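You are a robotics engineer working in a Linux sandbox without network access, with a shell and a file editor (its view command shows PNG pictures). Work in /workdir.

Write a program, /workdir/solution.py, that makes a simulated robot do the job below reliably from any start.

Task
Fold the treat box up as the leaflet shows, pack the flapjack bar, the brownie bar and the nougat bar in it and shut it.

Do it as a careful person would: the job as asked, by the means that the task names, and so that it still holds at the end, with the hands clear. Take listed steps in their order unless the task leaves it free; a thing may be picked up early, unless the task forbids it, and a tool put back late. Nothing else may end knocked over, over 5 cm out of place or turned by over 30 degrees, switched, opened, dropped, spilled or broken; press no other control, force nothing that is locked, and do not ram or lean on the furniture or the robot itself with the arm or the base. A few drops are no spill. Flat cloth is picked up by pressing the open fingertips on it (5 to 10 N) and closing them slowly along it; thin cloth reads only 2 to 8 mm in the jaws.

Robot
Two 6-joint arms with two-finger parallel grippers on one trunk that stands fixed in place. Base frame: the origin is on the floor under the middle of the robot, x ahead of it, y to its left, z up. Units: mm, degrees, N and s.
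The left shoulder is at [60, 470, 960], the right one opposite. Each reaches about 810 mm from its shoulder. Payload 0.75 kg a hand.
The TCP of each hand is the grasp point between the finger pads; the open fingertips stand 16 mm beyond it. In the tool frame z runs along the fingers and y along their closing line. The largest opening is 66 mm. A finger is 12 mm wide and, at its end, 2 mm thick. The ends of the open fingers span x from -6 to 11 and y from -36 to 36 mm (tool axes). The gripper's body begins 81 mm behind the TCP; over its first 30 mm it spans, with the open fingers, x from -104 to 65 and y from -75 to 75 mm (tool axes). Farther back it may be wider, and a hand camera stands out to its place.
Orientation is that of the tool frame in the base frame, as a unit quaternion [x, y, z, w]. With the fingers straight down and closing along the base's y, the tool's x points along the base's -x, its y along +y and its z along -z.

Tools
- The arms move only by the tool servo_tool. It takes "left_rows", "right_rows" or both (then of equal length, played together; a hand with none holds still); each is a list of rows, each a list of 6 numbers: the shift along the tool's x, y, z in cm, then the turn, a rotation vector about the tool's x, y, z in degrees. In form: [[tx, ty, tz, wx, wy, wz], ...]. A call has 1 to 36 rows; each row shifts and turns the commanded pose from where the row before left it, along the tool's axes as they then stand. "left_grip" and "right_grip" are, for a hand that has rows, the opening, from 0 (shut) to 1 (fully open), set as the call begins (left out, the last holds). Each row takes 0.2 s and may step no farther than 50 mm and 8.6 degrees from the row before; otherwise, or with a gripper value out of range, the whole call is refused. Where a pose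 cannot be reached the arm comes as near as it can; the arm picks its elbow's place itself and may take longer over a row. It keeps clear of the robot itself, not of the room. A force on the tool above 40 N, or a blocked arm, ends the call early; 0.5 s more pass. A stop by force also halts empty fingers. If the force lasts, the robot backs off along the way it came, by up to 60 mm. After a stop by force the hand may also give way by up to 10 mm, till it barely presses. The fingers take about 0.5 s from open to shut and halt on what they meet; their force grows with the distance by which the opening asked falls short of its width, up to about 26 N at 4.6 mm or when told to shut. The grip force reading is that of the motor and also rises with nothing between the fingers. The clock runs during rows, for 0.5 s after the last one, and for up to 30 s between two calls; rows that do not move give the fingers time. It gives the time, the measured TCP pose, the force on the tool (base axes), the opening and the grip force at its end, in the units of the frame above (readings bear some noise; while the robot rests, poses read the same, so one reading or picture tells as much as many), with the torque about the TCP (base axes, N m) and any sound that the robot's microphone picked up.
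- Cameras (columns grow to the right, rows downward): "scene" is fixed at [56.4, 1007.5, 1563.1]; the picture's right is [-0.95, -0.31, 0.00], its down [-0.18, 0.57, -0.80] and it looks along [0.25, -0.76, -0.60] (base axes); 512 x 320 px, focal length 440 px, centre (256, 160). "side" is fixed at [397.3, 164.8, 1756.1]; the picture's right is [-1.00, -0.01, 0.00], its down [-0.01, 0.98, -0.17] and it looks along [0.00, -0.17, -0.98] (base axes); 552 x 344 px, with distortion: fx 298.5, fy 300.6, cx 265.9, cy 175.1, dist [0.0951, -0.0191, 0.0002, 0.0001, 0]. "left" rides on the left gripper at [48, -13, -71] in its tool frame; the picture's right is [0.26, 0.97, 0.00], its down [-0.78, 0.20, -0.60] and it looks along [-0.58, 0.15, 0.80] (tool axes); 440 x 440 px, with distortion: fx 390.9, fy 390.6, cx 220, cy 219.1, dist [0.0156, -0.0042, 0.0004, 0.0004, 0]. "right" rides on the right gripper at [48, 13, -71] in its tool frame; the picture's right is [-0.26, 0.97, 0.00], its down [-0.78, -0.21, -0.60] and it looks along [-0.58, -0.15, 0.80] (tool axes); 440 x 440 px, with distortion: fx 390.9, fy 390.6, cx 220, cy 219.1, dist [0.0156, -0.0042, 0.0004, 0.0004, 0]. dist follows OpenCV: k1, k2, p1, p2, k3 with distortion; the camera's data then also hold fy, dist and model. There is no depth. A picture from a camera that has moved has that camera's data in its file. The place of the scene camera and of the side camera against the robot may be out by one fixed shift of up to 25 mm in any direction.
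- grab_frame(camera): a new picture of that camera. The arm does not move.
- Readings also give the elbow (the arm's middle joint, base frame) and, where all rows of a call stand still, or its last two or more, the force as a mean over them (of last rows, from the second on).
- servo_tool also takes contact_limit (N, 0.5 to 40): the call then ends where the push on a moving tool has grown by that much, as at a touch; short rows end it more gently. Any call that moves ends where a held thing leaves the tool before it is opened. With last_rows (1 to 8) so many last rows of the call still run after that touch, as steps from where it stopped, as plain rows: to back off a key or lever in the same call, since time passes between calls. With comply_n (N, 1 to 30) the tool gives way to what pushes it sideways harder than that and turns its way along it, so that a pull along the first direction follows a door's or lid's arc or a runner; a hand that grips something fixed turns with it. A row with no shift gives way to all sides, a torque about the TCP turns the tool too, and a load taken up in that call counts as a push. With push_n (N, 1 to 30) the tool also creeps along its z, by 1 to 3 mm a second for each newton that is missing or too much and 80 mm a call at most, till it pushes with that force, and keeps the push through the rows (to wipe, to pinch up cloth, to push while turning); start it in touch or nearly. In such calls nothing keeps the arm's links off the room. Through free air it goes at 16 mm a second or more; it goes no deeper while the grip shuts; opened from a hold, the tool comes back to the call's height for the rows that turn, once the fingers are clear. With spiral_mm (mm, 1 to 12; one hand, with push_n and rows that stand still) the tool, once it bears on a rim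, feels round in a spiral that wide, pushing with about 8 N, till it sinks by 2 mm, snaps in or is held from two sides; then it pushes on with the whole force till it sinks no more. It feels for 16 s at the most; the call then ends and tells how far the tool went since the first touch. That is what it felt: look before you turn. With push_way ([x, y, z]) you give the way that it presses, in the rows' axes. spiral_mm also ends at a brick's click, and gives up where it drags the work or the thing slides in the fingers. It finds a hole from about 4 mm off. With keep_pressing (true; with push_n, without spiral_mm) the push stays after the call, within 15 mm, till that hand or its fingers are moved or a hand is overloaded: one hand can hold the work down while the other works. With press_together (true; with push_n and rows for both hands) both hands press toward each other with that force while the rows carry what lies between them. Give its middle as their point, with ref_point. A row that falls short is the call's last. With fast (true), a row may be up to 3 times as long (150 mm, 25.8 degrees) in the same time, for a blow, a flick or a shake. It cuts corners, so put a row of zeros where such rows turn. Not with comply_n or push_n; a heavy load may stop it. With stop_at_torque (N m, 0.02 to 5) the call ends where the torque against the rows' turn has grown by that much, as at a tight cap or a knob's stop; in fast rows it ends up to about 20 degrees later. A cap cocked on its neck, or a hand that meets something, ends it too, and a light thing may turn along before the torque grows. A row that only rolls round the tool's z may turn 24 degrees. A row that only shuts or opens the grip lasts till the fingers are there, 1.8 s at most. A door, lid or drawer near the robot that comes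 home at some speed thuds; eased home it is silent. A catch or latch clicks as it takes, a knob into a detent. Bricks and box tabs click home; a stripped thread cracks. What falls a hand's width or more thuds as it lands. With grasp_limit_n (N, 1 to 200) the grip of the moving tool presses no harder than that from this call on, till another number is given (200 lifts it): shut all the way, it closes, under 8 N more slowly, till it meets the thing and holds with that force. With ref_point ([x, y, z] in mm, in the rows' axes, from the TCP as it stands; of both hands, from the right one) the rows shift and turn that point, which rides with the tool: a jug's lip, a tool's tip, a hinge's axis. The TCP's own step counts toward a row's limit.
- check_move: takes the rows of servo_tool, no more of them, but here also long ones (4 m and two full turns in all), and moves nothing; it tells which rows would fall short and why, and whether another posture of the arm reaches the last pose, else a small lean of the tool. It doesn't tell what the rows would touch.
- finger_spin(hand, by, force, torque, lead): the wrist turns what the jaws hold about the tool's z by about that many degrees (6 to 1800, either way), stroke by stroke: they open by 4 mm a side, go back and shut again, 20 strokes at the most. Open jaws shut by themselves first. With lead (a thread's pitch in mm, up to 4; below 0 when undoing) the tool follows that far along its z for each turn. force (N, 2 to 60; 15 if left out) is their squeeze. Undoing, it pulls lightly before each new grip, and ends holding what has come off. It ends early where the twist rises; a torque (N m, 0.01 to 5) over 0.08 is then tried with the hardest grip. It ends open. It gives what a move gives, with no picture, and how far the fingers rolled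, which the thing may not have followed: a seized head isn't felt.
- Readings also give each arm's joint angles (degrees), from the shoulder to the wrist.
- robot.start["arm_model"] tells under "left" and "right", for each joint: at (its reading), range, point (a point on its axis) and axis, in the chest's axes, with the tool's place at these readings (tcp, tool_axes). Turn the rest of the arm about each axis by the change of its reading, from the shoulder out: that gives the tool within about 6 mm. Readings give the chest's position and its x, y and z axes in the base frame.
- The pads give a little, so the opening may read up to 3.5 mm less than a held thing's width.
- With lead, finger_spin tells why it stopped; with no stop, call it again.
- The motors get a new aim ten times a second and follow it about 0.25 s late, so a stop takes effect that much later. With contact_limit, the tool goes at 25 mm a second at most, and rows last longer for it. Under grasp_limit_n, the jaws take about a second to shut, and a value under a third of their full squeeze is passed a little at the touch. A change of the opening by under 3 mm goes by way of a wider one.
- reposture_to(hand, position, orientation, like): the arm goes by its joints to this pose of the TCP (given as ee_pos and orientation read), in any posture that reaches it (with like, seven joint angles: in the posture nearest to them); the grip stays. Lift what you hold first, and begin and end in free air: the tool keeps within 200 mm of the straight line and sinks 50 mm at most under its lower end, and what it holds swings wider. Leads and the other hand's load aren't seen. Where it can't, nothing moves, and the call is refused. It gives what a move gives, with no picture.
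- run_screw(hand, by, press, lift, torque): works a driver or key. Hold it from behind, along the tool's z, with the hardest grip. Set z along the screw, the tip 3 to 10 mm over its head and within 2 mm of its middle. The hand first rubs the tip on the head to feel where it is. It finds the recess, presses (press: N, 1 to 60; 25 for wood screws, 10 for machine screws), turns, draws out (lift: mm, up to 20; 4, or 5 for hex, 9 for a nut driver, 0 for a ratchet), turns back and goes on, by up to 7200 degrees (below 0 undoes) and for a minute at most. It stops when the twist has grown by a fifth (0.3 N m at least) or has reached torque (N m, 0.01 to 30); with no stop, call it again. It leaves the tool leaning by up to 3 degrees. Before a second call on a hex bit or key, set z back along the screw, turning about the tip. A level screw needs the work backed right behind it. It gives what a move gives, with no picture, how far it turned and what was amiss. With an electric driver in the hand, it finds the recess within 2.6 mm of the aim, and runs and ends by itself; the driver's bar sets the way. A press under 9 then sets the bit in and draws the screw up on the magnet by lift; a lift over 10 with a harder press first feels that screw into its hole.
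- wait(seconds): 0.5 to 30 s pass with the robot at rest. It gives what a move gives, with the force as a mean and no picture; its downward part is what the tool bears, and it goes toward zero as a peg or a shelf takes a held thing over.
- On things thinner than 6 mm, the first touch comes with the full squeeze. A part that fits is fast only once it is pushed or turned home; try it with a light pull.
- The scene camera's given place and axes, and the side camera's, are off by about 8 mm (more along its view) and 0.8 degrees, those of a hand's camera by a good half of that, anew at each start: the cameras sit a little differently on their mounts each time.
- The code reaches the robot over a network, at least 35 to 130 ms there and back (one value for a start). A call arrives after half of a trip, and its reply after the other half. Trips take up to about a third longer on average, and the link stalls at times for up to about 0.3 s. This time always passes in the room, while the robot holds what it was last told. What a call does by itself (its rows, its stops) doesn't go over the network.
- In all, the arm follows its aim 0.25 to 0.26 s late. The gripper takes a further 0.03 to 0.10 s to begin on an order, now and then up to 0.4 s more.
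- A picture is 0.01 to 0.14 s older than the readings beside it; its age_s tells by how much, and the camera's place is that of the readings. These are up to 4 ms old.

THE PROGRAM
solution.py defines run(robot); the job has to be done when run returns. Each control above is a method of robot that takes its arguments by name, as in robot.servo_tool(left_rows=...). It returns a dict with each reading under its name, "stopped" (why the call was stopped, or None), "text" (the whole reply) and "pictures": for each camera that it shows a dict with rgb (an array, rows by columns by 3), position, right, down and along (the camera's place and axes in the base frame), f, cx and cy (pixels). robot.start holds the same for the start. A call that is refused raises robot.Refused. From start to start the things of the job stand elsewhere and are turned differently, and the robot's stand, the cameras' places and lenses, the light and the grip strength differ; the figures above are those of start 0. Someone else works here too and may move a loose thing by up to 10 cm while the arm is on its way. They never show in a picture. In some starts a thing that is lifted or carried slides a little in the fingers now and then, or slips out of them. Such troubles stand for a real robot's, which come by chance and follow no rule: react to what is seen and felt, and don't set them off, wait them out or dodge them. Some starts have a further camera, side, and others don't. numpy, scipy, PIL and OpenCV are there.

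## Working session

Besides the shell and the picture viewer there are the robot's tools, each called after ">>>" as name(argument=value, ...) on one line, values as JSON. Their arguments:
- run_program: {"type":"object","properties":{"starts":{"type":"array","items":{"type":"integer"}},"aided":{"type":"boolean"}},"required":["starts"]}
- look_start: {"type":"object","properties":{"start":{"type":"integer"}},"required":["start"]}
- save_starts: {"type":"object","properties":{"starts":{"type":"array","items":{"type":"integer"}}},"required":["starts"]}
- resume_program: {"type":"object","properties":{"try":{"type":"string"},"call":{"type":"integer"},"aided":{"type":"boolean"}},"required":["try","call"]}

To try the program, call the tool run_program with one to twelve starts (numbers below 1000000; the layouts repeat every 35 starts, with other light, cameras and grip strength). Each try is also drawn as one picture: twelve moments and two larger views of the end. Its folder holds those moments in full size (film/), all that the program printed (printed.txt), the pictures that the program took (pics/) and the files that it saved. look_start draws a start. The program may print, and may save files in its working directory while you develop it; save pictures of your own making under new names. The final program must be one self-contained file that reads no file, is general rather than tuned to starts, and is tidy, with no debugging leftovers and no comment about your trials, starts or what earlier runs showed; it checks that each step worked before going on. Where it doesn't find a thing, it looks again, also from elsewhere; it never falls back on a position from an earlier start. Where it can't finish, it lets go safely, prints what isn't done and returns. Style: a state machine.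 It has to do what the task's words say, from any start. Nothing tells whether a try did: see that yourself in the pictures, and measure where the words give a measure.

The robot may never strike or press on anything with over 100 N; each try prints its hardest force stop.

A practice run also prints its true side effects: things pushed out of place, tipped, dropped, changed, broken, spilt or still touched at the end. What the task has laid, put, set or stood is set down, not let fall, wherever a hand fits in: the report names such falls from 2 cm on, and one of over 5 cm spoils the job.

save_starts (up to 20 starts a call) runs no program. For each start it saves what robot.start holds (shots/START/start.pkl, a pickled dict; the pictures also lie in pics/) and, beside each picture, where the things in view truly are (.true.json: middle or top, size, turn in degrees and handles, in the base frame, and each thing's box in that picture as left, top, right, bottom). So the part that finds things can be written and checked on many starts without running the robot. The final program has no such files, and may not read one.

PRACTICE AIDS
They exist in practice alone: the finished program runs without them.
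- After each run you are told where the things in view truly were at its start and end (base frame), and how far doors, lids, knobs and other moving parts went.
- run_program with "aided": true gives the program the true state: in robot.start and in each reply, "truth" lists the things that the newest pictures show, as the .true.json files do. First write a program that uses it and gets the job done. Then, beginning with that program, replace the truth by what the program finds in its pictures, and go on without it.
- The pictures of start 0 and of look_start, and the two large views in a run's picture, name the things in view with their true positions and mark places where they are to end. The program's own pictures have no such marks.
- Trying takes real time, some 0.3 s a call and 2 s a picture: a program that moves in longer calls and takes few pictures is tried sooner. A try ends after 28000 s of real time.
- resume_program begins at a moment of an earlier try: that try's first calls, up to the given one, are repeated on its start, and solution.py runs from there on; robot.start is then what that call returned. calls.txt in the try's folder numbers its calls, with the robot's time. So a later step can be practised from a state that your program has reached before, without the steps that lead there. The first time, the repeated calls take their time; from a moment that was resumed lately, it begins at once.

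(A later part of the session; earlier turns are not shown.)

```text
truly, at the start (base frame, mm): treat box middle [417.0, 235.0, 742.0], turned 18.0 degrees; flapjack bar middle [399.0, -23.0, 750.0], turned -167.0 degrees; treat box inside top [417.0, 236.0, 743.0], turned 18.0 degrees; brownie bar middle [568.0, -5.0, 750.0], turned -160.0 degrees; nougat bar middle [588.0, -110.0, 749.0], turned -131.0 degrees; treat box left side middle [303.0, 197.0, 742.0], turned to 0.0 degrees (shut 90.0, open 0.0); treat box left front ear middle [338.0, 90.0, 742.0], turned to 0.2 degrees (shut 90.0, open 0.0); treat box front wall middle [452.0, 130.0, 742.0], turned to 0.1 degrees (shut 90.0, open 0.0); treat box wall top middle [460.0, 104.0, 742.0], turned to 0.1 degrees (shut 90.0, open 0.0); treat box left back ear middle [268.0, 302.0, 742.0], turned to 0.0 degrees (shut 90.0, open 0.0); treat box inner wall middle [469.0, 78.0, 742.0], turned to 0.1 degrees (shut 90.0, open 0.0); treat box back wall middle [383.0, 340.0, 742.0], turned to 0.5 degrees (shut 90.0, open 0.0); treat box right side middle [532.0, 273.0, 742.0], turned to -0.0 degrees (shut 90.0, open 0.0); treat box right front ear middle [567.0, 166.0, 741.0], turned to 0.0 degrees (shut 90.0, open 0.0); treat box left lid wing middle [244.0, 409.0, 744.0], turned to -0.0 degrees (shut 90.0, open 0.0); treat box lid middle [350.0, 440.0, 744.0], turned to 0.9 degrees (shut 90.0, open 0.0)
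truly, at the end (base frame, mm): treat box middle [403.0, 31.0, 741.0], turned 1.0 degrees; flapjack bar middle [344.0, 35.0, 753.0], turned 91.0 degrees; treat box inside top [403.0, 33.0, 743.0], turned 1.0 degrees; brownie bar middle [406.0, 38.0, 753.0], turned -89.0 degrees; nougat bar middle [461.0, 38.0, 752.0], turned -91.0 degrees; thumb screw middle [465.0, 615.0, 763.0], turned 90.0 degrees; thumb screw middle [525.0, 615.0, 763.0], turned 90.0 degrees; treat box right back ear middle [472.0, 115.0, 766.0], turned to 89.4 degrees (shut 90.0, open 0.0); treat box back wall middle [402.0, 119.0, 766.0], turned to 87.5 degrees (shut 90.0, open 0.0); box leaflet middle [761.0, 170.0, 873.0], turned -87.0 degrees; treat box left back ear middle [332.0, 113.0, 766.0], turned to 89.4 degrees (shut 90.0, open 0.0); treat box wall top middle [404.0, -53.0, 789.0], turned to 93.2 degrees (shut 90.0, open 0.0); treat box right front ear middle [471.0, -52.0, 766.0], turned to 89.6 degrees (shut 90.0, open 0.0); treat box front wall middle [404.0, -56.0, 766.0], turned to 89.4 degrees (shut 90.0, open 0.0); parts pad middle [465.0, 690.0, 750.0], turned -90.0 degrees; treat box lid middle [403.0, 38.0, 786.0], turned to 94.7 degrees (shut 90.0, open 0.0)
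truly, parts that move: treat box left side turns from 90 (shut) to 0 (open) degrees: 0 at the start, 0 to 140.9 on the way, 89.7 at the end; treat box left front ear turns from 90 (shut) to 0 (open) degrees: 0.2 at the start, -12 to 144.8 on the way, 89.6 at the end; treat box front wall turns from 90 (shut) to 0 (open) degrees: 0.1 at the start, -0 to 91.3 on the way, 89.4 at the end; treat box wall top turns from 90 (shut) to 0 (open) degrees: 0.1 at the start, -0.1 to 97.5 on the way, 93.2 at the end; treat box left back ear turns from 90 (shut) to 0 (open) degrees: 0 at the start, -12 to 152.5 on the way, 89.4 at the end; treat box inner wall turns from 90 (shut) to 0 (open) degrees: 0.1 at the start, -0.1 to 109.8 on the way, 85.9 at the end; treat box back wall turns from 90 (shut) to 0 (open) degrees: 0.5 at the start, -0.2 to 90.6 on the way, 87.5 at the end; treat box right side turns from 90 (shut) to 0 (open) degrees: -0 at the start, -0 to 141.8 on the way, 89.7 at the end

start 74: the program ran to its end; ended at 1850 s after 904 calls; force stops 0; side effects: none; picture: runs/070_start74/film.png
truly, at the start (base frame, mm): treat box middle [401.0, 48.0, 741.0], turned 4.0 degrees; flapjack bar middle [337.0, -173.0, 752.0], turned 42.0 degrees; treat box inside top [401.0, 50.0, 743.0], turned 4.0 degrees; brownie bar middle [468.0, -188.0, 752.0], turned 67.0 degrees; nougat bar middle [657.0, -158.0, 749.0], turned 159.0 degrees; treat box inner wall middle [412.0, -116.0, 741.0], turned to -0.0 degrees (shut 90.0, open 0.0); treat box wall top middle [410.0, -89.0, 742.0], turned to -0.0 degrees (shut 90.0, open 0.0); treat box front wall middle [408.0, -62.0, 742.0], turned to 0.0 degrees (shut 90.0, open 0.0); treat box left front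 ear middle [288.0, -72.0, 741.0], turned to -0.0 degrees (shut 90.0, open 0.0); treat box right front ear middle [529.0, -56.0, 742.0], turned to -0.0 degrees (shut 90.0, open 0.0); treat box left side middle [280.0, 40.0, 741.0], turned to 0.0 degrees (shut 90.0, open 0.0); treat box left back ear middle [273.0, 150.0, 741.0], turned to 0.0 degrees (shut 90.0, open 0.0); treat box back wall middle [393.0, 159.0, 741.0], turned to 0.0 degrees (shut 90.0, open 0.0); treat box right side middle [521.0, 56.0, 741.0], turned to -0.0 degrees (shut 90.0, open 0.0); treat box left lid wing middle [276.0, 260.0, 741.0], turned to 0.0 degrees (shut 90.0, open 0.0); treat box lid middle [386.0, 264.0, 741.0], turned to 0.0 degrees (shut 90.0, open 0.0)
truly, at the end (base frame, mm): treat box middle [403.0, 26.0, 741.0], turned 1.0 degrees; flapjack bar middle [344.0, 31.0, 753.0], turned -89.0 degrees; treat box inside top [403.0, 28.0, 743.0], turned 1.0 degrees; brownie bar middle [408.0, 34.0, 753.0], turned -89.0 degrees; nougat bar middle [461.0, 32.0, 752.0], turned -90.0 degrees; thumb screw middle [465.0, 565.0, 763.0], turned 90.0 degrees; thumb screw middle [525.0, 565.0, 763.0], turned 90.0 degrees; treat box right back ear middle [472.0, 111.0, 766.0], turned to 89.4 degrees (shut 90.0, open 0.0); treat box back wall middle [402.0, 114.0, 766.0], turned to 87.5 degrees (shut 90.0, open 0.0); parts pad middle [465.0, 640.0, 750.0], turned -90.0 degrees; treat box wall top middle [404.0, -57.0, 789.0], turned to 93.4 degrees (shut 90.0, open 0.0); box leaflet middle [738.0, 120.0, 873.0], turned -96.0 degrees; camera cover middle [493.0, 670.0, 755.0], turned -90.0 degrees; treat box left back ear middle [333.0, 109.0, 766.0], turned to 89.4 degrees (shut 90.0, open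 0.0); treat box front wall middle [404.0, -60.0, 766.0], turned to 89.4 degrees (shut 90.0, open 0.0); treat box inner wall middle [404.0, -53.0, 766.0], turned to 85.7 degrees (shut 90.0, open 0.0)
truly, parts that move: treat box inner wall turns from 90 (shut) to 0 (open) degrees: -0 at the start, -0 to 108.6 on the way, 85.7 at the end; treat box wall top turns from 90 (shut) to 0 (open) degrees: -0 at the start, -0 to 98 on the way, 93.4 at the end; treat box front wall turns from 90 (shut) to 0 (open) degrees: 0 at the start, -0.1 to 90.7 on the way, 89.4 at the end; treat box left front ear turns from 90 (shut) to 0 (open) degrees: -0 at the start, -9.2 to 147.6 on the way, 89.6 at the end; treat box right front ear turns from 90 (shut) to 0 (open) degrees: -0 at the start, -27.9 to 152.6 on the way, 89.6 at the end; treat box left side turns from 90 (shut) to 0 (open) degrees: 0 at the start, 0 to 141.1 on the way, 89.7 at the end; treat box left back ear turns from 90 (shut) to 0 (open) degrees: 0 at the start, -9.2 to 150.6 on the way, 89.4 at the end; treat box back wall turns from 90 (shut) to 0 (open) degrees: 0 at the start, -0.4 to 90.5 on the way, 87.5 at the end
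In pack_bars: the right hand finds no way to carry the nougat bar.

start 75: the program ran to its end; ended at 1819 s after 868 calls; force stops 0; side effects: none; picture: runs/070_start75/film.png
truly, at the start (base frame, mm): treat box middle [397.0, 81.0, 741.0], turned 25.0 degrees; flapjack bar middle [319.0, -250.0, 750.0], turned -113.0 degrees; treat box inside top [397.0, 82.0, 743.0], turned 25.0 degrees; brownie bar middle [427.0, -321.0, 750.0], turned 6.0 degrees; nougat bar middle [548.0, -175.0, 749.0], turned -38.0 degrees; treat box left side middle [289.0, 29.0, 741.0], turned to 0.0 degrees (shut 90.0, open 0.0); treat box left front ear middle [337.0, -73.0, 741.0], turned to -0.0 degrees (shut 90.0, open 0.0); treat box left back ear middle [241.0, 128.0, 741.0], turned to 0.0 degrees (shut 90.0, open 0.0); treat box front wall middle [445.0, -19.0, 741.0], turned to -0.0 degrees (shut 90.0, open 0.0); treat box back wall middle [350.0, 181.0, 741.0], turned to -0.0 degrees (shut 90.0, open 0.0); treat box inner wall middle [468.0, -68.0, 741.0], turned to -0.0 degrees (shut 90.0, open 0.0); treat box wall top middle [457.0, -44.0, 741.0], turned to -0.0 degrees (shut 90.0, open 0.0); treat box left lid wing middle [203.0, 231.0, 741.0], turned to 0.0 degrees (shut 90.0, open 0.0); treat box right side middle [506.0, 133.0, 741.0], turned to 0.0 degrees (shut 90.0, open 0.0); treat box lid middle [304.0, 276.0, 741.0], turned to -0.0 degrees (shut 90.0, open 0.0); treat box right front ear middle [555.0, 31.0, 741.0], turned to -0.0 degrees (shut 90.0, open 0.0)
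truly, at the end (base frame, mm): treat box middle [404.0, 14.0, 741.0], turned 0.0 degrees; flapjack bar middle [348.0, 24.0, 753.0], turned -90.0 degrees; treat box inside top [404.0, 15.0, 743.0], turned 0.0 degrees; brownie bar middle [408.0, 17.0, 753.0], turned -90.0 degrees; nougat bar middle [463.0, 20.0, 752.0], turned 89.0 degrees; thumb screw middle [465.0, 465.0, 763.0], turned 90.0 degrees; thumb screw middle [525.0, 465.0, 763.0], turned 90.0 degrees; parts pad middle [465.0, 540.0, 750.0], turned -90.0 degrees; camera cover middle [493.0, 570.0, 755.0], turned -90.0 degrees; face plate middle [390.0, 570.0, 761.0], turned -90.0 degrees; treat box right back ear middle [473.0, 97.0, 766.0], turned to 89.4 degrees (shut 90.0, open 0.0); treat box back wall middle [404.0, 101.0, 766.0], turned to 87.5 degrees (shut 90.0, open 0.0); treat box wall top middle [403.0, -70.0, 789.0], turned to 93.5 degrees (shut 90.0, open 0.0); treat box right front ear middle [471.0, -70.0, 766.0], turned to 89.6 degrees (shut 90.0, open 0.0); treat box front wall middle [403.0, -73.0, 766.0], turned to 89.4 degrees (shut 90.0, open 0.0); treat box left back ear middle [334.0, 97.0, 766.0], turned to 89.4 degrees (shut 90.0, open 0.0)
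truly, parts that move: treat box left side turns from 90 (shut) to 0 (open) degrees: 0 at the start, 0 to 142.2 on the way, 89.7 at the end; treat box left front ear turns from 90 (shut) to 0 (open) degrees: -0 at the start, -17.1 to 145.2 on the way, 89.6 at the end; treat box left back ear turns from 90 (shut) to 0 (open) degrees: 0 at the start, -17.1 to 150 on the way, 89.4 at the end; treat box front wall turns from 90 (shut) to 0 (open) degrees: -0 at the start, -0.1 to 91.2 on the way, 89.4 at the end; treat box back wall turns from 90 (shut) to 0 (open) degrees: -0 at the start, -0.3 to 90.5 on the way, 87.5 at the end; treat box inner wall turns from 90 (shut) to 0 (open) degrees: -0 at the start, -0 to 108 on the way, 85.6 at the end; treat box wall top turns from 90 (shut) to 0 (open) degrees: -0 at the start, -0 to 97.2 on the way, 93.5 at the end; treat box left lid wing turns from 90 (shut) to 0 (open) degrees: 0 at the start, 0 to 165.8 on the way, 96.5 at the end

start 76: the program ran to its end; ended at 1734 s after 831 calls; force stops 1, the hardest at 40 N; side effects: none; picture: runs/070_start76/film.png
truly, at the start (base frame, mm): treat box middle [427.0, 19.0, 742.0], turned -9.0 degrees; flapjack bar middle [281.0, -266.0, 750.0], turned -82.0 degrees; treat box inside top [427.0, 20.0, 743.0], turned -9.0 degrees; brownie bar middle [388.0, -225.0, 750.0], turned -32.0 degrees; nougat bar middle [520.0, -246.0, 749.0], turned 100.0 degrees; treat box left side middle [308.0, 38.0, 742.0], turned to -0.0 degrees (shut 90.0, open 0.0); treat box left front ear middle [290.0, -72.0, 742.0], turned to 0.0 degrees (shut 90.0, open 0.0); treat box inner wall middle [400.0, -144.0, 742.0], turned to 0.0 degrees (shut 90.0, open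 0.0); treat box front wall middle [409.0, -91.0, 742.0], turned to 0.0 degrees (shut 90.0, open 0.0); treat box wall top middle [404.0, -118.0, 742.0], turned to 0.0 degrees (shut 90.0, open 0.0); treat box left back ear middle [326.0, 147.0, 742.0], turned to -0.0 degrees (shut 90.0, open 0.0); treat box back wall middle [445.0, 128.0, 742.0], turned to -0.1 degrees (shut 90.0, open 0.0); treat box right front ear middle [528.0, -112.0, 742.0], turned to 0.0 degrees (shut 90.0, open 0.0); treat box right side middle [546.0, -1.0, 742.0], turned to -0.0 degrees (shut 90.0, open 0.0); treat box left lid wing middle [354.0, 253.0, 741.0], turned to 0.0 degrees (shut 90.0, open 0.0); treat box lid middle [462.0, 232.0, 741.0], turned to 0.1 degrees (shut 90.0, open 0.0)
truly, at the end (base frame, mm): treat box middle [411.0, 6.0, 741.0], turned 1.0 degrees; flapjack bar middle [353.0, 14.0, 753.0], turned -88.0 degrees; treat box inside top [411.0, 7.0, 743.0], turned 1.0 degrees; brownie bar middle [415.0, 11.0, 753.0], turned -89.0 degrees; nougat bar middle [470.0, 12.0, 752.0], turned 91.0 degrees; thumb screw middle [475.0, 465.0, 763.0], turned 90.0 degrees; thumb screw middle [415.0, 465.0, 763.0], turned 90.0 degrees; parts pad middle [415.0, 540.0, 750.0], turned -90.0 degrees; camera cover middle [443.0, 570.0, 755.0], turned -90.0 degrees; face plate middle [340.0, 570.0, 761.0], turned -90.0 degrees; treat box right back ear middle [479.0, 91.0, 766.0], turned to 89.4 degrees (shut 90.0, open 0.0); treat box wall top middle [414.0, -78.0, 789.0], turned to 93.6 degrees (shut 90.0, open 0.0); treat box back wall middle [409.0, 93.0, 766.0], turned to 87.5 degrees (shut 90.0, open 0.0); treat box right front ear middle [481.0, -76.0, 766.0], turned to 89.6 degrees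 (shut 90.0, open 0.0); treat box front wall middle [414.0, -81.0, 766.0], turned to 89.4 degrees (shut 90.0, open 0.0); treat box inner wall middle [413.0, -74.0, 765.0], turned to 85.5 degrees (shut 90.0, open 0.0)
truly, parts that move: treat box left side turns from 90 (shut) to 0 (open) degrees: -0 at the start, -0 to 142.9 on the way, 89.8 at the end; treat box left front ear turns from 90 (shut) to 0 (open) degrees: 0 at the start, -16.5 to 145 on the way, 89.6 at the end; treat box inner wall turns from 90 (shut) to 0 (open) degrees: 0 at the start, -0.1 to 109.3 on the way, 85.5 at the end; treat box front wall turns from 90 (shut) to 0 (open) degrees: 0 at the start, -0.1 to 91.1 on the way, 89.4 at the end; treat box wall top turns from 90 (shut) to 0 (open) degrees: 0 at the start, 0 to 98 on the way, 93.6 at the end; treat box left back ear turns from 90 (shut) to 0 (open) degrees: -0 at the start, -16.5 to 150.6 on the way, 89.4 at the end; treat box back wall turns from 90 (shut) to 0 (open) degrees: -0.1 at the start, -0.2 to 90.5 on the way, 87.5 at the end; treat box right front ear turns from 90 (shut) to 0 (open) degrees: 0 at the start, -19.3 to 153 on the way, 89.6 at the end

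start 77: the program ran to its end; ended at 1990 s after 948 calls; force stops 1, the hardest at 40 N; side effects: none; picture: runs/070_start77/film.png
truly, at the start (base frame, mm): treat box middle [359.0, 174.0, 741.0], turned 35.0 degrees; flapjack bar middle [288.0, -132.0, 750.0], turned 78.0 degrees; treat box inside top [358.0, 176.0, 743.0], turned 35.0 degrees; brownie bar middle [386.0, -157.0, 750.0], turned 115.0 degrees; nougat bar middle [529.0, -166.0, 749.0], turned -159.0 degrees; treat box front wall middle [422.0, 83.0, 741.0], turned to -0.0 degrees (shut 90.0, open 0.0); treat box right side middle [458.0, 243.0, 741.0], turned to 0.0 degrees (shut 90.0, open 0.0); treat box wall top middle [438.0, 61.0, 741.0], turned to -0.0 degrees (shut 90.0, open 0.0); treat box back wall middle [295.0, 265.0, 741.0], turned to -0.0 degrees (shut 90.0, open 0.0); treat box left side middle [260.0, 105.0, 741.0], turned to 0.0 degrees (shut 90.0, open 0.0); treat box right front ear middle [522.0, 151.0, 741.0], turned to -0.0 degrees (shut 90.0, open 0.0); treat box inner wall middle [453.0, 39.0, 741.0], turned to -0.0 degrees (shut 90.0, open 0.0); treat box right back ear middle [394.0, 334.0, 741.0], turned to 0.0 degrees (shut 90.0, open 0.0); treat box left front ear middle [324.0, 13.0, 741.0], turned to -0.0 degrees (shut 90.0, open 0.0); treat box left back ear middle [197.0, 195.0, 741.0], turned to 0.0 degrees (shut 90.0, open 0.0); treat box lid middle [235.0, 351.0, 741.0], turned to -0.0 degrees (shut 90.0, open 0.0)
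truly, at the end (base frame, mm): treat box middle [409.0, 14.0, 741.0], turned 1.0 degrees; flapjack bar middle [350.0, 21.0, 753.0], turned 91.0 degrees; treat box inside top [409.0, 16.0, 743.0], turned 1.0 degrees; brownie bar middle [411.0, 19.0, 753.0], turned 91.0 degrees; nougat bar middle [469.0, 21.0, 752.0], turned -90.0 degrees; thumb screw middle [475.0, 565.0, 763.0], turned 90.0 degrees; thumb screw middle [415.0, 565.0, 763.0], turned 90.0 degrees; box leaflet middle [709.0, 186.0, 873.0], turned -94.0 degrees; treat box right back ear middle [478.0, 99.0, 766.0], turned to 89.4 degrees (shut 90.0, open 0.0); treat box back wall middle [408.0, 102.0, 766.0], turned to 87.5 degrees (shut 90.0, open 0.0); treat box wall top middle [410.0, -69.0, 789.0], turned to 93.3 degrees (shut 90.0, open 0.0); parts pad middle [415.0, 640.0, 750.0], turned -90.0 degrees; treat box right front ear middle [478.0, -68.0, 766.0], turned to 89.6 degrees (shut 90.0, open 0.0); camera cover middle [443.0, 670.0, 755.0], turned -90.0 degrees; treat box front wall middle [410.0, -73.0, 766.0], turned to 89.4 degrees (shut 90.0, open 0.0); treat box left back ear middle [339.0, 97.0, 766.0], turned to 89.4 degrees (shut 90.0, open 0.0)
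truly, parts that move: treat box front wall turns from 90 (shut) to 0 (open) degrees: -0 at the start, -0.1 to 90.8 on the way, 89.4 at the end; treat box right side turns from 90 (shut) to 0 (open) degrees: 0 at the start, 0 to 145 on the way, 89.7 at the end; treat box wall top turns from 90 (shut) to 0 (open) degrees: -0 at the start, -0.1 to 97.7 on the way, 93.3 at the end; treat box back wall turns from 90 (shut) to 0 (open) degrees: -0 at the start, -0.2 to 90.5 on the way, 87.5 at the end; treat box left side turns from 90 (shut) to 0 (open) degrees: 0 at the start, 0 to 141.9 on the way, 89.7 at the end; treat box right front ear turns from 90 (shut) to 0 (open) degrees: -0 at the start, -24.6 to 153.2 on the way, 89.6 at the end; treat box inner wall turns from 90 (shut) to 0 (open) degrees: -0 at the start, -0.5 to 108.8 on the way, 85.8 at the end; treat box right back ear turns from 90 (shut) to 0 (open) degrees: 0 at the start, -24.6 to 152.3 on the way, 89.4 at the end

start 78: the program ran to its end; ended at 1995 s after 952 calls; force stops 0; side effects: none; picture: runs/070_start78/film.png
truly, at the start (base frame, mm): treat box middle [439.0, 98.0, 741.0], turned 17.0 degrees; flapjack bar middle [375.0, -203.0, 750.0], turned -179.0 degrees; treat box inside top [438.0, 100.0, 743.0], turned 17.0 degrees; brownie bar middle [504.0, -168.0, 750.0], turned -103.0 degrees; nougat bar middle [622.0, -170.0, 749.0], turned 91.0 degrees; treat box left side middle [323.0, 63.0, 741.0], turned to 0.0 degrees (shut 90.0, open 0.0); treat box left back ear middle [292.0, 169.0, 741.0], turned to 0.0 degrees (shut 90.0, open 0.0); treat box back wall middle [407.0, 204.0, 741.0], turned to -0.0 degrees (shut 90.0, open 0.0); treat box left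 front ear middle [356.0, -44.0, 741.0], turned to -0.0 degrees (shut 90.0, open 0.0); treat box left lid wing middle [269.0, 276.0, 741.0], turned to 0.0 degrees (shut 90.0, open 0.0); treat box front wall middle [471.0, -8.0, 741.0], turned to -0.0 degrees (shut 90.0, open 0.0); treat box lid middle [376.0, 305.0, 741.0], turned to -0.0 degrees (shut 90.0, open 0.0); treat box wall top middle [479.0, -34.0, 741.0], turned to -0.0 degrees (shut 90.0, open 0.0); treat box inner wall middle [487.0, -60.0, 741.0], turned to -0.0 degrees (shut 90.0, open 0.0); treat box right side middle [554.0, 133.0, 741.0], turned to 0.0 degrees (shut 90.0, open 0.0); treat box right back ear middle [522.0, 239.0, 741.0], turned to 0.0 degrees (shut 90.0, open 0.0)
truly, at the end (base frame, mm): treat box middle [409.0, 16.0, 741.0], turned 1.0 degrees; flapjack bar middle [350.0, 22.0, 753.0], turned 91.0 degrees; treat box inside top [409.0, 17.0, 743.0], turned 1.0 degrees; brownie bar middle [413.0, 21.0, 753.0], turned 92.0 degrees; nougat bar middle [466.0, 20.0, 752.0], turned 91.0 degrees; thumb screw middle [515.0, 515.0, 763.0], turned 90.0 degrees; thumb screw middle [575.0, 515.0, 763.0], turned 90.0 degrees; parts pad middle [515.0, 590.0, 750.0], turned -90.0 degrees; face plate middle [440.0, 620.0, 761.0], turned -90.0 degrees; camera cover middle [543.0, 620.0, 755.0], turned -90.0 degrees; treat box right back ear middle [477.0, 101.0, 766.0], turned to 89.4 degrees (shut 90.0, open 0.0); treat box back wall middle [407.0, 103.0, 766.0], turned to 87.5 degrees (shut 90.0, open 0.0); treat box wall top middle [411.0, -68.0, 789.0], turned to 93.6 degrees (shut 90.0, open 0.0); treat box front wall middle [411.0, -71.0, 766.0], turned to 89.4 degrees (shut 90.0, open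 0.0); treat box inner wall middle [411.0, -64.0, 765.0], turned to 85.6 degrees (shut 90.0, open 0.0); treat box left back ear middle [337.0, 97.0, 766.0], turned to 89.4 degrees (shut 90.0, open 0.0)
truly, parts that move: treat box left side turns from 90 (shut) to 0 (open) degrees: 0 at the start, 0 to 142.3 on the way, 89.7 at the end; treat box left back ear turns from 90 (shut) to 0 (open) degrees: 0 at the start, -17.5 to 150.1 on the way, 89.4 at the end; treat box back wall turns from 90 (shut) to 0 (open) degrees: -0 at the start, -0.2 to 90.6 on the way, 87.5 at the end; treat box left front ear turns from 90 (shut) to 0 (open) degrees: -0 at the start, -17.5 to 146.1 on the way, 89.6 at the end; treat box left lid wing turns from 90 (shut) to 0 (open) degrees: 0 at the start, 0 to 169.9 on the way, 100.6 at the end; treat box front wall turns from 90 (shut) to 0 (open) degrees: -0 at the start, -0 to 91.2 on the way, 89.4 at the end; treat box lid turns from 90 (shut) to 0 (open) degrees: -0 at the start, -0.5 to 94.7 on the way, 94.7 at the end; treat box wall top turns from 90 (shut) to 0 (open) degrees: -0 at the start, -0.4 to 98.1 on the way, 93.6 at the end

start 79: the program ran to its end; ended at 1539 s after 722 calls; force stops 0; side effects: none; picture: runs/070_start79/film.png
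truly, at the start (base frame, mm): treat box middle [406.0, 39.0, 741.0], turned 31.0 degrees; flapjack bar middle [317.0, -278.0, 750.0], turned 64.0 degrees; treat box inside top [405.0, 40.0, 743.0], turned 31.0 degrees; brownie bar middle [458.0, -238.0, 750.0], turned 166.0 degrees; nougat bar middle [658.0, -259.0, 749.0], turned 110.0 degrees; treat box left back ear middle [246.0, 71.0, 741.0], turned to 0.0 degrees (shut 90.0, open 0.0); treat box left side middle [302.0, -24.0, 741.0], turned to 0.0 degrees (shut 90.0, open 0.0); treat box back wall middle [349.0, 134.0, 741.0], turned to -0.0 degrees (shut 90.0, open 0.0); treat box inner wall middle [491.0, -103.0, 741.0], turned to -0.0 degrees (shut 90.0, open 0.0); treat box left front ear middle [361.0, -120.0, 741.0], turned to -0.0 degrees (shut 90.0, open 0.0); treat box left lid wing middle [198.0, 169.0, 741.0], turned to 0.0 degrees (shut 90.0, open 0.0); treat box wall top middle [477.0, -80.0, 741.0], turned to -0.0 degrees (shut 90.0, open 0.0); treat box lid middle [294.0, 224.0, 741.0], turned to -0.0 degrees (shut 90.0, open 0.0); treat box front wall middle [463.0, -56.0, 741.0], turned to -0.0 degrees (shut 90.0, open 0.0); treat box right back ear middle [452.0, 195.0, 741.0], turned to 0.0 degrees (shut 90.0, open 0.0); treat box right side middle [509.0, 101.0, 741.0], turned to 0.0 degrees (shut 90.0, open 0.0)
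truly, at the end (base frame, mm): treat box middle [403.0, 0.0, 741.0], turned 1.0 degrees; flapjack bar middle [317.0, -278.0, 750.0], turned 64.0 degrees; treat box inside top [403.0, 1.0, 743.0], turned 1.0 degrees; brownie bar middle [458.0, -238.0, 750.0], turned 166.0 degrees; nougat bar middle [658.0, -259.0, 749.0], turned 110.0 degrees; treat box lid flap middle [399.0, 240.0, 902.0], turned to 56.1 degrees (shut 90.0, open 0.0); treat box right lid wing middle [490.0, 174.0, 844.0], turned to 96.7 degrees (shut 90.0, open 0.0); thumb screw middle [465.0, 465.0, 763.0], turned 90.0 degrees; thumb screw middle [525.0, 465.0, 763.0], turned 90.0 degrees; treat box lid middle [400.0, 183.0, 828.0], turned to 0.4 degrees (shut 90.0, open 0.0); treat box left lid wing middle [310.0, 171.0, 844.0], turned to 95.4 degrees (shut 90.0, open 0.0); parts pad middle [465.0, 540.0, 750.0], turned -90.0 degrees; camera cover middle [493.0, 570.0, 755.0], turned -90.0 degrees; face plate middle [390.0, 570.0, 761.0], turned -90.0 degrees; treat box wall top middle [405.0, -84.0, 789.0], turned to 92.6 degrees (shut 90.0, open 0.0); treat box right front ear middle [472.0, -82.0, 766.0], turned to 89.6 degrees (shut 90.0, open 0.0)
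truly, parts that move: treat box left back ear turns from 90 (shut) to 0 (open) degrees: 0 at the start, -51 to 157.7 on the way, 91.5 at the end; treat box left side turns from 90 (shut) to 0 (open) degrees: 0 at the start, 0 to 152.3 on the way, 90 at the end; treat box back wall turns from 90 (shut) to 0 (open) degrees: -0 at the start, -0.3 to 90.6 on the way, 41.8 at the end; treat box inner wall turns from 90 (shut) to 0 (open) degrees: -0 at the start, -0.1 to 107.8 on the way, 86.5 at the end; treat box left front ear turns from 90 (shut) to 0 (open) degrees: -0 at the start, -51 to 145.3 on the way, 89.6 at the end; treat box left lid wing turns from 90 (shut) to 0 (open) degrees: 0 at the start, 0 to 162.2 on the way, 95.4 at the end; treat box wall top turns from 90 (shut) to 0 (open) degrees: -0 at the start, -0 to 98 on the way, 92.6 at the end; treat box lid turns from 90 (shut) to 0 (open) degrees: -0 at the start, -0.6 to 15 on the way, 0.4 at the end
Giving up on raising the back wall. Not done: fold back, pack bars, shut box.

start 80: the program ran to its end; ended at 2330 s after 1084 calls; force stops 1, the hardest at 43 N; side effects: none; picture: runs/070_start80/film.png
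truly, at the start (base frame, mm): treat box middle [430.0, 15.0, 741.0], turned -11.0 degrees; flapjack bar middle [433.0, -239.0, 750.0], turned -38.0 degrees; treat box inside top [431.0, 17.0, 743.0], turned -11.0 degrees; brownie bar middle [566.0, -161.0, 752.0], turned -169.0 degrees; nougat bar middle [668.0, -121.0, 749.0], turned -77.0 degrees; treat box inner wall middle [398.0, -147.0, 741.0], turned to -0.0 degrees (shut 90.0, open 0.0); treat box wall top middle [404.0, -121.0, 741.0], turned to -0.0 degrees (shut 90.0, open 0.0); treat box front wall middle [409.0, -94.0, 741.0], turned to -0.0 degrees (shut 90.0, open 0.0); treat box left side middle [312.0, 38.0, 741.0], turned to 0.0 degrees (shut 90.0, open 0.0); treat box left front ear middle [290.0, -72.0, 741.0], turned to -0.0 degrees (shut 90.0, open 0.0); treat box left back ear middle [333.0, 146.0, 741.0], turned to 0.0 degrees (shut 90.0, open 0.0); treat box right front ear middle [527.0, -119.0, 741.0], turned to -0.0 degrees (shut 90.0, open 0.0); treat box back wall middle [452.0, 124.0, 741.0], turned to -0.0 degrees (shut 90.0, open 0.0); treat box left lid wing middle [364.0, 252.0, 741.0], turned to 0.0 degrees (shut 90.0, open 0.0); treat box lid middle [472.0, 227.0, 741.0], turned to 0.0 degrees (shut 90.0, open 0.0); treat box right side middle [549.0, -8.0, 741.0], turned to -0.0 degrees (shut 90.0, open 0.0)
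truly, at the end (base frame, mm): treat box middle [403.0, 22.0, 741.0], turned 0.0 degrees; flapjack bar middle [345.0, 27.0, 753.0], turned -90.0 degrees; treat box inside top [403.0, 23.0, 743.0], turned 0.0 degrees; brownie bar middle [406.0, 27.0, 753.0], turned -90.0 degrees; nougat bar middle [462.0, 31.0, 752.0], turned -90.0 degrees; thumb screw middle [515.0, 515.0, 763.0], turned 90.0 degrees; thumb screw middle [575.0, 515.0, 763.0], turned 90.0 degrees; parts pad middle [515.0, 590.0, 750.0], turned -90.0 degrees; face plate middle [440.0, 620.0, 761.0], turned -90.0 degrees; camera cover middle [543.0, 620.0, 755.0], turned -90.0 degrees; treat box right back ear middle [473.0, 105.0, 766.0], turned to 89.4 degrees (shut 90.0, open 0.0); treat box back wall middle [404.0, 109.0, 766.0], turned to 87.5 degrees (shut 90.0, open 0.0); treat box wall top middle [402.0, -62.0, 789.0], turned to 93.5 degrees (shut 90.0, open 0.0); treat box left back ear middle [334.0, 106.0, 766.0], turned to 89.4 degrees (shut 90.0, open 0.0); treat box front wall middle [402.0, -65.0, 766.0], turned to 89.4 degrees (shut 90.0, open 0.0); treat box inner wall middle [402.0, -58.0, 765.0], turned to 85.7 degrees (shut 90.0, open 0.0)
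truly, parts that move: treat box inner wall turns from 90 (shut) to 0 (open) degrees: -0 at the start, -0.1 to 105.1 on the way, 85.7 at the end; treat box wall top turns from 90 (shut) to 0 (open) degrees: -0 at the start, -0 to 98.2 on the way, 93.5 at the end; treat box front wall turns from 90 (shut) to 0 (open) degrees: -0 at the start, -0.1 to 91.2 on the way, 89.4 at the end; treat box left side turns from 90 (shut) to 0 (open) degrees: 0 at the start, 0 to 142.1 on the way, 89.8 at the end; treat box left front ear turns from 90 (shut) to 0 (open) degrees: -0 at the start, -17.5 to 142.9 on the way, 89.6 at the end; treat box left back ear turns from 90 (shut) to 0 (open) degrees: 0 at the start, -17.5 to 150.5 on the way, 89.4 at the end; treat box right front ear turns from 90 (shut) to 0 (open) degrees: -0 at the start, -19.3 to 150.5 on the way, 89.6 at the end; treat box back wall turns from 90 (shut) to 0 (open) degrees: -0 at the start, -0.4 to 90.6 on the way, 87.5 at the end

start 81: the program ran to its end; ended at 2039 s after 865 calls; force stops 2, the hardest at 40 N; side effects: none; picture: runs/070_start81/film.png
truly, at the start (base frame, mm): treat box middle [295.0, 109.0, 742.0], turned 7.0 degrees; flapjack bar middle [484.0, -106.0, 750.0], turned -42.0 degrees; treat box inside top [295.0, 111.0, 743.0], turned 7.0 degrees; brownie bar middle [459.0, -222.0, 750.0], turned -167.0 degrees; nougat bar middle [335.0, -168.0, 749.0], turned 178.0 degrees; treat box inner wall middle [317.0, -54.0, 742.0], turned to 0.0 degrees (shut 90.0, open 0.0); treat box wall top middle [313.0, -28.0, 742.0], turned to 0.0 degrees (shut 90.0, open 0.0); treat box front wall middle [310.0, -1.0, 742.0], turned to 0.0 degrees (shut 90.0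, open 0.0); treat box right front ear middle [429.0, 13.0, 742.0], turned to 0.0 degrees (shut 90.0, open 0.0); treat box back wall middle [281.0, 219.0, 742.0], turned to -0.1 degrees (shut 90.0, open 0.0); treat box right side middle [415.0, 125.0, 742.0], turned to -0.0 degrees (shut 90.0, open 0.0); treat box right back ear middle [400.0, 234.0, 742.0], turned to -0.0 degrees (shut 90.0, open 0.0); treat box left front ear middle [190.0, -18.0, 742.0], turned to 0.0 degrees (shut 90.0, open 0.0); treat box left side middle [176.0, 94.0, 742.0], turned to -0.0 degrees (shut 90.0, open 0.0); treat box left back ear middle [162.0, 203.0, 742.0], turned to -0.0 degrees (shut 90.0, open 0.0); treat box lid middle [267.0, 324.0, 741.0], turned to 0.1 degrees (shut 90.0, open 0.0)
truly, at the end (base frame, mm): treat box middle [406.0, 74.0, 741.0], turned 0.0 degrees; flapjack bar middle [570.0, -238.0, 750.0], turned -120.0 degrees; treat box inside top [406.0, 75.0, 743.0], turned 0.0 degrees; brownie bar middle [459.0, -222.0, 750.0], turned -167.0 degrees; nougat bar middle [332.0, -165.0, 749.0], turned -179.0 degrees; thumb screw middle [425.0, 515.0, 763.0], turned 90.0 degrees; treat box lid flap middle [404.0, 391.0, 742.0], turned to 0.3 degrees (shut 90.0, open 0.0); treat box right lid wing middle [515.0, 294.0, 742.0], turned to 0.4 degrees (shut 90.0, open 0.0); treat box lid middle [405.0, 290.0, 742.0], turned to -0.0 degrees (shut 90.0, open 0.0); thumb screw middle [365.0, 515.0, 763.0], turned 90.0 degrees; treat box right back ear middle [479.0, 158.0, 769.0], turned to 88.5 degrees (shut 90.0, open 0.0); treat box back wall middle [406.0, 184.0, 742.0], turned to 0.0 degrees (shut 90.0, open 0.0); treat box left lid wing middle [294.0, 292.0, 742.0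], turned to 0.4 degrees (shut 90.0, open 0.0); treat box left back ear middle [332.0, 158.0, 770.0], turned to 86.5 degrees (shut 90.0, open 0.0); parts pad middle [365.0, 590.0, 750.0], turned -90.0 degrees; camera cover middle [393.0, 620.0, 755.0], turned -90.0 degrees
truly, parts that move: treat box inner wall turns from 90 (shut) to 0 (open) degrees: 0 at the start, 0 to 110.3 on the way, 27.7 at the end; treat box wall top turns from 90 (shut) to 0 (open) degrees: 0 at the start, -8.6 to 80.5 on the way, 15.7 at the end; treat box front wall turns from 90 (shut) to 0 (open) degrees: 0 at the start, -0.1 to 91.7 on the way, 43.3 at the end; treat box right front ear turns from 90 (shut) to 0 (open) degrees: 0 at the start, -10.9 to 152.3 on the way, 88.6 at the end; treat box back wall turns from 90 (shut) to 0 (open) degrees: -0.1 at the start, -0.9 to 0.8 on the way, 0 at the end; treat box right side turns from 90 (shut) to 0 (open) degrees: -0 at the start, -0 to 139.8 on the way, 81.4 at the end; treat box right back ear turns from 90 (shut) to 0 (open) degrees: -0 at the start, -10.9 to 153.2 on the way, 88.5 at the end; treat box left front ear turns from 90 (shut) to 0 (open) degrees: 0 at the start, -11.5 to 145.9 on the way, 84.7 at the end
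Giving up on the front wall. Not done: close front, press front, fold lid edges, fold back, pack bars, shut box.
```

View /workdir/runs/070_start70/film.png

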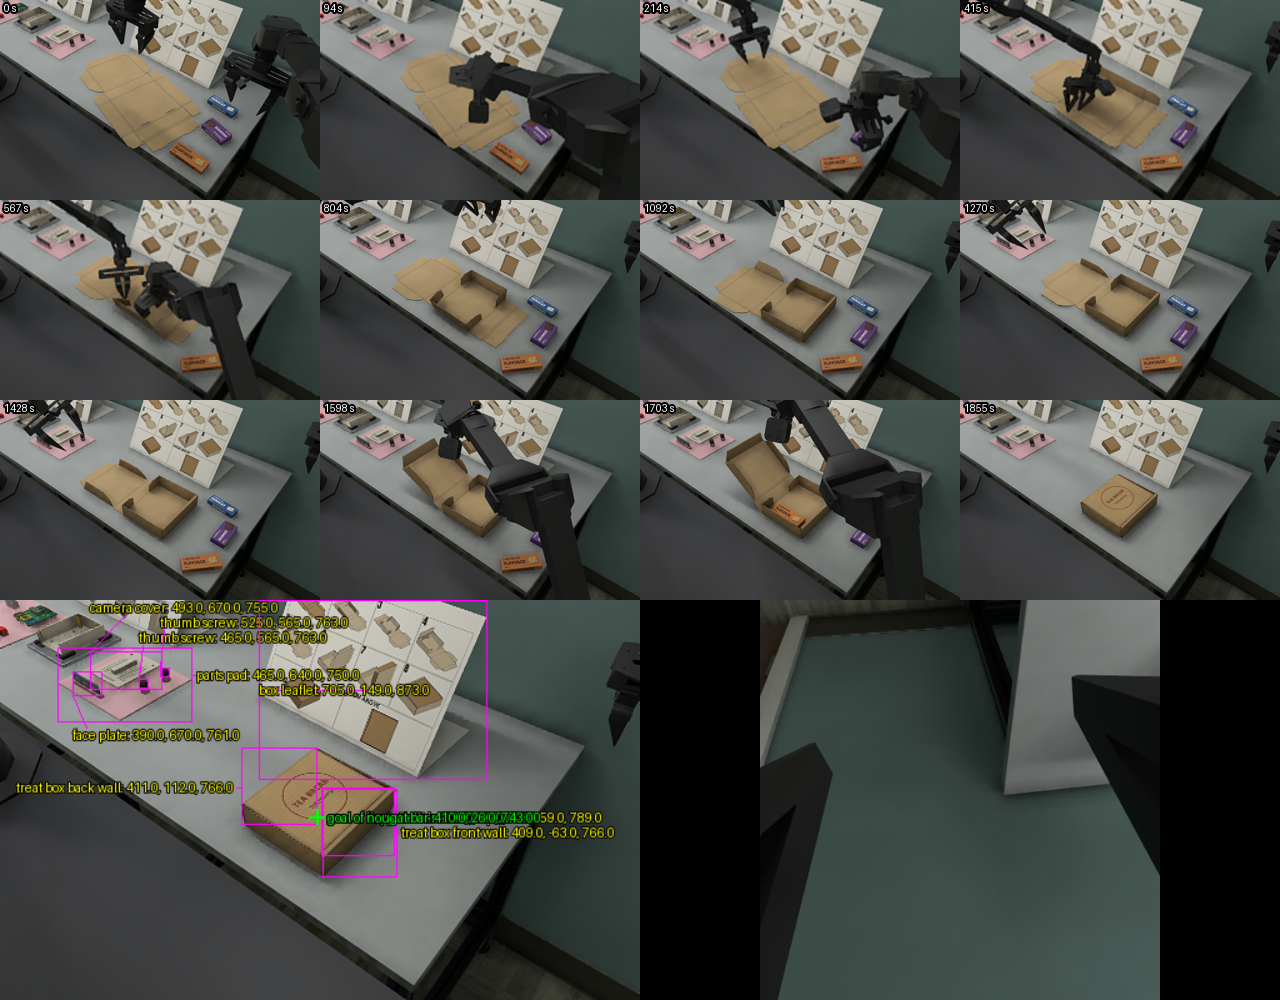

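```bash
cd /workdir; ls runs/070_start79/pics | tail -22 | tr '\n' ' '; ls runs/070_start79/film; cat runs/070_start79/pics/$(ls runs/070_start79/pics | grep json | tail -2 | head -1); cat mont.py; cat src/picture.py
```

```text
678_scene.json 678_scene.png 697_left.json 697_left.png 698_scene.json 698_scene.png 716_right.json 716_right.png 717_scene.json 717_scene.png 732_right.json 732_right.png 733_scene.json 733_scene.png 748_right.json 748_right.png 749_scene.json 749_scene.png 764_right.json 764_right.png 765_scene.json 765_scene.png 00_0s.png
01_62s.png
02_139s.png
03_242s.png
04_426s.png
05_539s.png
06_758s.png
07_986s.png
08_1154s.png
09_1274s.png
10_1423s.png
11_1539s.png
{"position": [391.6, -1.8, 1173.1], "right": [0.0973, -0.9883, -0.1172], "down": [-0.9913, -0.1068, 0.0771], "along": [-0.0887, 0.1087, -0.9901], "f": 390.9, "cx": 220.0, "cy": 219.1, "fy": 390.6, "dist": [0.0156, -0.0042, 0.0004, 0.0004, 0], "model": "radial", "age_s": 0.028}import sys,cv2,numpy as np
def mont(files,out,cols=3,w=512,h=320,labels=None):
    ims=[]
    for i,f in enumerate(files):
        im=cv2.imread(f) if isinstance(f,str) else f
        if im is None: im=np.zeros((h,w,3),np.uint8)
        s=min(w/im.shape[1],h/im.shape[0])
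        im=cv2.resize(im,None,fx=s,fy=s,interpolation=cv2.INTER_AREA if s<1 else cv2.INTER_CUBIC)
        c=np.zeros((h,w,3),np.uint8); c[:min(h,im.shape[0]),:min(w,im.shape[1])]=im[:h,:w]
        lab=labels[i] if labels else (f[-30:] if isinstance(f,str) else '')
        cv2.putText(c,lab,(3,14),0,0.45,(0,255,255),1)
        ims.append(c)
    while len(ims)%cols: ims.append(np.zeros((h,w,3),np.uint8))
    cv2.imwrite(out,np.vstack([np.hstack(ims[i:i+cols]) for i in range(0,len(ims),cols)]))
if __name__=='__main__':
    mont(sys.argv[5:],sys.argv[1],int(sys.argv[2]),int(sys.argv[3]),int(sys.argv[4]))
from rig import *

# ---------------------------------------------------------------- pictures

WRAPPERS = ('orange', 'purple', 'blue')


def camera_frame(data):
    axes = np.array([data['right'], data['down'], data['along']], float).T
    return frame(data['position'], Rot.from_matrix(axes).as_matrix())


def nudged(T, change):
    return T @ frame(change[:3], rot_vec(change[3:6]))


def on_table(place, height=0.0):
    return frame([place[0], place[1], TABLE + height], rot_z(place[2]))


class Picture:
    """A camera's picture, sorted into the colours of the things in the job."""

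    def __init__(self, data, camera, cast=None):
        self.data, self.camera = data, camera
        self.focal = np.array([data['f'], data.get('fy', data['f'])])
        self.centre = np.array([data['cx'], data['cy']]) - 0.5
        self.dist = np.zeros(5) if data.get('dist') is None else np.asarray(data['dist'])
        red, green, blue = cv2.split(cv2.GaussianBlur(np.asarray(data['rgb'], np.float32), (0, 0), 1.0) + 6)
        self.light = np.log((red + green + blue) / 3)
        self.warmth = (red - blue) / (red + blue + 8)
        self.tints = np.log(red / green), np.log(green / blue)
        self.dark, self.black = [self.light < np.percentile(self.light, 90) - by for by in (0.75, 1.1)]
        self.sort_colours(cast)

    def sort_colours(self, cast):
        bare, card = ((-0.03, 0.02), (0.2, 0.36)) if cast is None else cast
        a, b = [(self.tints[i] - bare[i]) / (card[i] - bare[i]) * usual for i, usual in enumerate((0.24, 0.35))]
        hue, depth = np.degrees(np.arctan2(b, a)), np.hypot(a, b)
        ruddy = a > 0.25 + 0.38 * b + 0.07 * self.dark
        self.colours = {'orange': (hue > 20) & (hue < 65) & ruddy, 'purple': (hue > -80) & (hue < -35) & (depth > 0.22),
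                        'blue': (hue > -165) & (hue < -115) & (depth > 0.2), 'pink': (abs(hue) < 22) & (depth > 0.15) & ~self.dark,
                        'card': (hue > 42) & (hue < 72) & (depth > 0.22) & ~ruddy & ~self.black,
                        'paper': (0.6 * a + 0.8 * b > 0.028) & (a > -0.03) & ~self.dark, 'table': (depth < 0.1) & ~self.dark}
        self.hidden = cv2.dilate(np.uint8(self.black | (self.dark & (depth < 0.1)) | self.colours['orange']), np.ones((5, 5)))

    def project(self, points, camera=None):
        local = apply(inverse(self.camera if camera is None else camera), points)
        x, y = np.moveaxis(local[..., :2] / np.maximum(local[..., 2:], 1.0), -1, 0)
        k1, k2, p1, p2, k3 = self.dist
        r2 = np.minimum(x * x + y * y, 2)
        scale = 1 + r2 * (k1 + r2 * (k2 + r2 * k3))
        return np.stack([x * (scale + 2 * p1 * y + 2 * p2 * x) + p2 * r2,
                         y * (scale + 2 * p2 * x + 2 * p1 * y) + p1 * r2], -1) * self.focal + self.centre

    def scale_at(self, point):
        """Pixels to the millimetre."""
        return self.focal[0] / np.linalg.norm(self.camera[:3, 3] - point)

    def at(self, image, points):
        """The values of an image where some points show; 0 outside the picture."""
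        column, row = np.moveaxis(np.rint(self.project(points)), -1, 0)
        inside = (row >= 0) & (row < image.shape[0]) & (column >= 0) & (column < image.shape[1])
        return image[(row * inside).astype(int), (column * inside).astype(int)] * inside

    def area_of(self, corners):
        """The pixels in which a convex body shows."""
        outline = cv2.convexHull(np.int32(16 * np.clip(self.project(corners), -2000, 2000)))
        return cv2.fillConvexPoly(np.zeros(self.light.shape, np.uint8), outline, 1, shift=4) > 0

    def vote(self, colour):
        """1 where the colour shows, -1 where another does, and about 0 where an arm may be in the way."""
        shown = np.uint8(self.colours[colour])
        if colour in WRAPPERS:
            for patch in cv2.findContours(cv2.medianBlur(shown, 3), cv2.RETR_EXTERNAL, cv2.CHAIN_APPROX_SIMPLE)[0]:
                cv2.fillConvexPoly(shown, cv2.convexHull(patch), 1)
        return cv2.blur(np.where(shown, 1, np.where(self.dark, -0.1, -1)).astype(np.float32), (3, 3))

    def tints_at(self, points):
        return np.transpose([self.at(tint, points[self.at(~self.dark, points)]) for tint in self.tints])

    def trace(self, kind, points, along, outward, reach):
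        """Look across edges for what the picture shows of them: pixels, directions across and strengths (-1: hidden)."""
        middle = self.project(points)
        across = (self.project(points + along) - middle) @ [[0, -1], [1, 0]]
        across *= (np.sign(np.sum(across * (self.project(points + outward) - middle), 1))
                   / (np.linalg.norm(across, axis=1) + 1e-9))[:, None]
        offsets = np.arange(-reach - 7, reach + 7.1, 0.5)
        where = (middle[:, None] + offsets[:, None] * across[:, None]).transpose(2, 0, 1)[::-1]
        profile = map_coordinates(self.warmth if kind == 'outline' else self.light, where, order=1, cval=np.nan)
        if kind == 'crease':
            strength = gaussian_filter1d(profile - profile[:, [len(offsets) // 2]], 4, order=2) / 0.0004
        else:
            slope = gaussian_filter1d(np.log(np.exp(profile) + 55) if kind == 'finger' else profile, 2, order=1)
            strength = {'outline': -slope / 0.008, 'shade': abs(slope) / 0.008, 'finger': slope / 0.02}[kind]
        in_sight = (map_coordinates(self.hidden, where, order=0, cval=1) == 0)[:, 14:-14] | (kind == 'finger')
        strength, offsets = np.nan_to_num(strength[:, 14:-14]) * in_sight, offsets[14:-14]
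        peaks = (strength[:, 1:-1] >= strength[:, :-2]) & (strength[:, 1:-1] > strength[:, 2:]) & (strength[:, :-2] * strength[:, 2:] > 0)
        best = np.argmax(peaks * strength[:, 1:-1] / (1 + (offsets[1:-1] / reach) ** 2), 1)
        rows = np.arange(len(best))
        before, peak, after = [strength[rows, best + i] for i in range(3)]
        found = offsets[best + 1] + 0.25 * peaks[rows, best] * (before - after) / np.minimum(before - 2 * peak + after, -1e-9)
        return middle + found[:, None] * across, across, np.where(in_sight.all(1) | (peak > 1), peak * peaks[rows, best], -1)


def cast_of(pictures, points):
    """The tints of bare table and of card, judged at points of which a good share shows either."""
    tints = np.concatenate([picture.tints_at(points) for picture in pictures])
    if len(tints) < 50:
        return None
    bands = np.array_split(tints[tints.sum(1).argsort()], 10)
    bare, card = np.median(bands[1], 0), np.median(bands[-2], 0)
    return (bare, card) if (card - bare).min() > 0.08 else None


def search(pictures, colour, shape, middle, spans, steps):
    """The place (x, y, turn) at which a shape (points on it, points around it) best matches a colour, and the match."""
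    points = np.concatenate(shape)
    weights = np.repeat([1, -1], [len(part) for part in shape]) / len(points)
    votes, spans, steps = [picture.vote(colour) for picture in pictures], np.array(spans, float), np.array(steps, float)
    for _ in range(3):
        xs, ys, turns = [m + np.arange(-span, span + 1e-6, step) for m, span, step in zip(middle, spans, steps)]
        spots = grid_points(xs, ys) + [0, 0, TABLE]
        scores = np.array([np.mean([picture.at(vote, spots[:, None] + points @ rot_z(turn).T) @ weights
                                    for picture, vote in zip(pictures, votes)], 0) for turn in turns])
        turn, spot = np.unravel_index(scores.argmax(), scores.shape)
        middle, spans, steps = np.r_[spots[spot, :2], turns[turn]], steps * 4 / 3, steps / 3
    return middle, scores.max()


def climb(merit, place):
    """The place (x, y, turn) near the one given that has the most merit."""
    best = merit(place)
    for step in (6, 2, 0.7):
        for _ in range(20):
            value, near = max(((merit(place + by), place + by) for by in product((-step, 0, step), repeat=3)), key=lambda pair: pair[0])
            if value <= best:
                break
            best, place = value, near
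    return place


def grid_points(xs, ys):
    return np.array(list(product(xs, ys, [0.0])))


def refine(misses, count, doubts, noise):
    """The change of some values that makes the misses (pixels) least, the weight of that evidence, and the misses left."""
    start = misses(np.zeros(count))
    slopes = np.array([(misses(step * 0.01) - start) / 0.01 for step in np.eye(count)]).T
    change = np.zeros(count)
    for _ in range(6):
        weighted = slopes.T / (noise ** 2 + (start + slopes @ change) ** 2)
        change = -np.linalg.solve(weighted @ slopes + np.diag(np.asarray(doubts, float) ** -2), weighted @ start)
    return change, weighted @ slopes, start + slopes @ change
```

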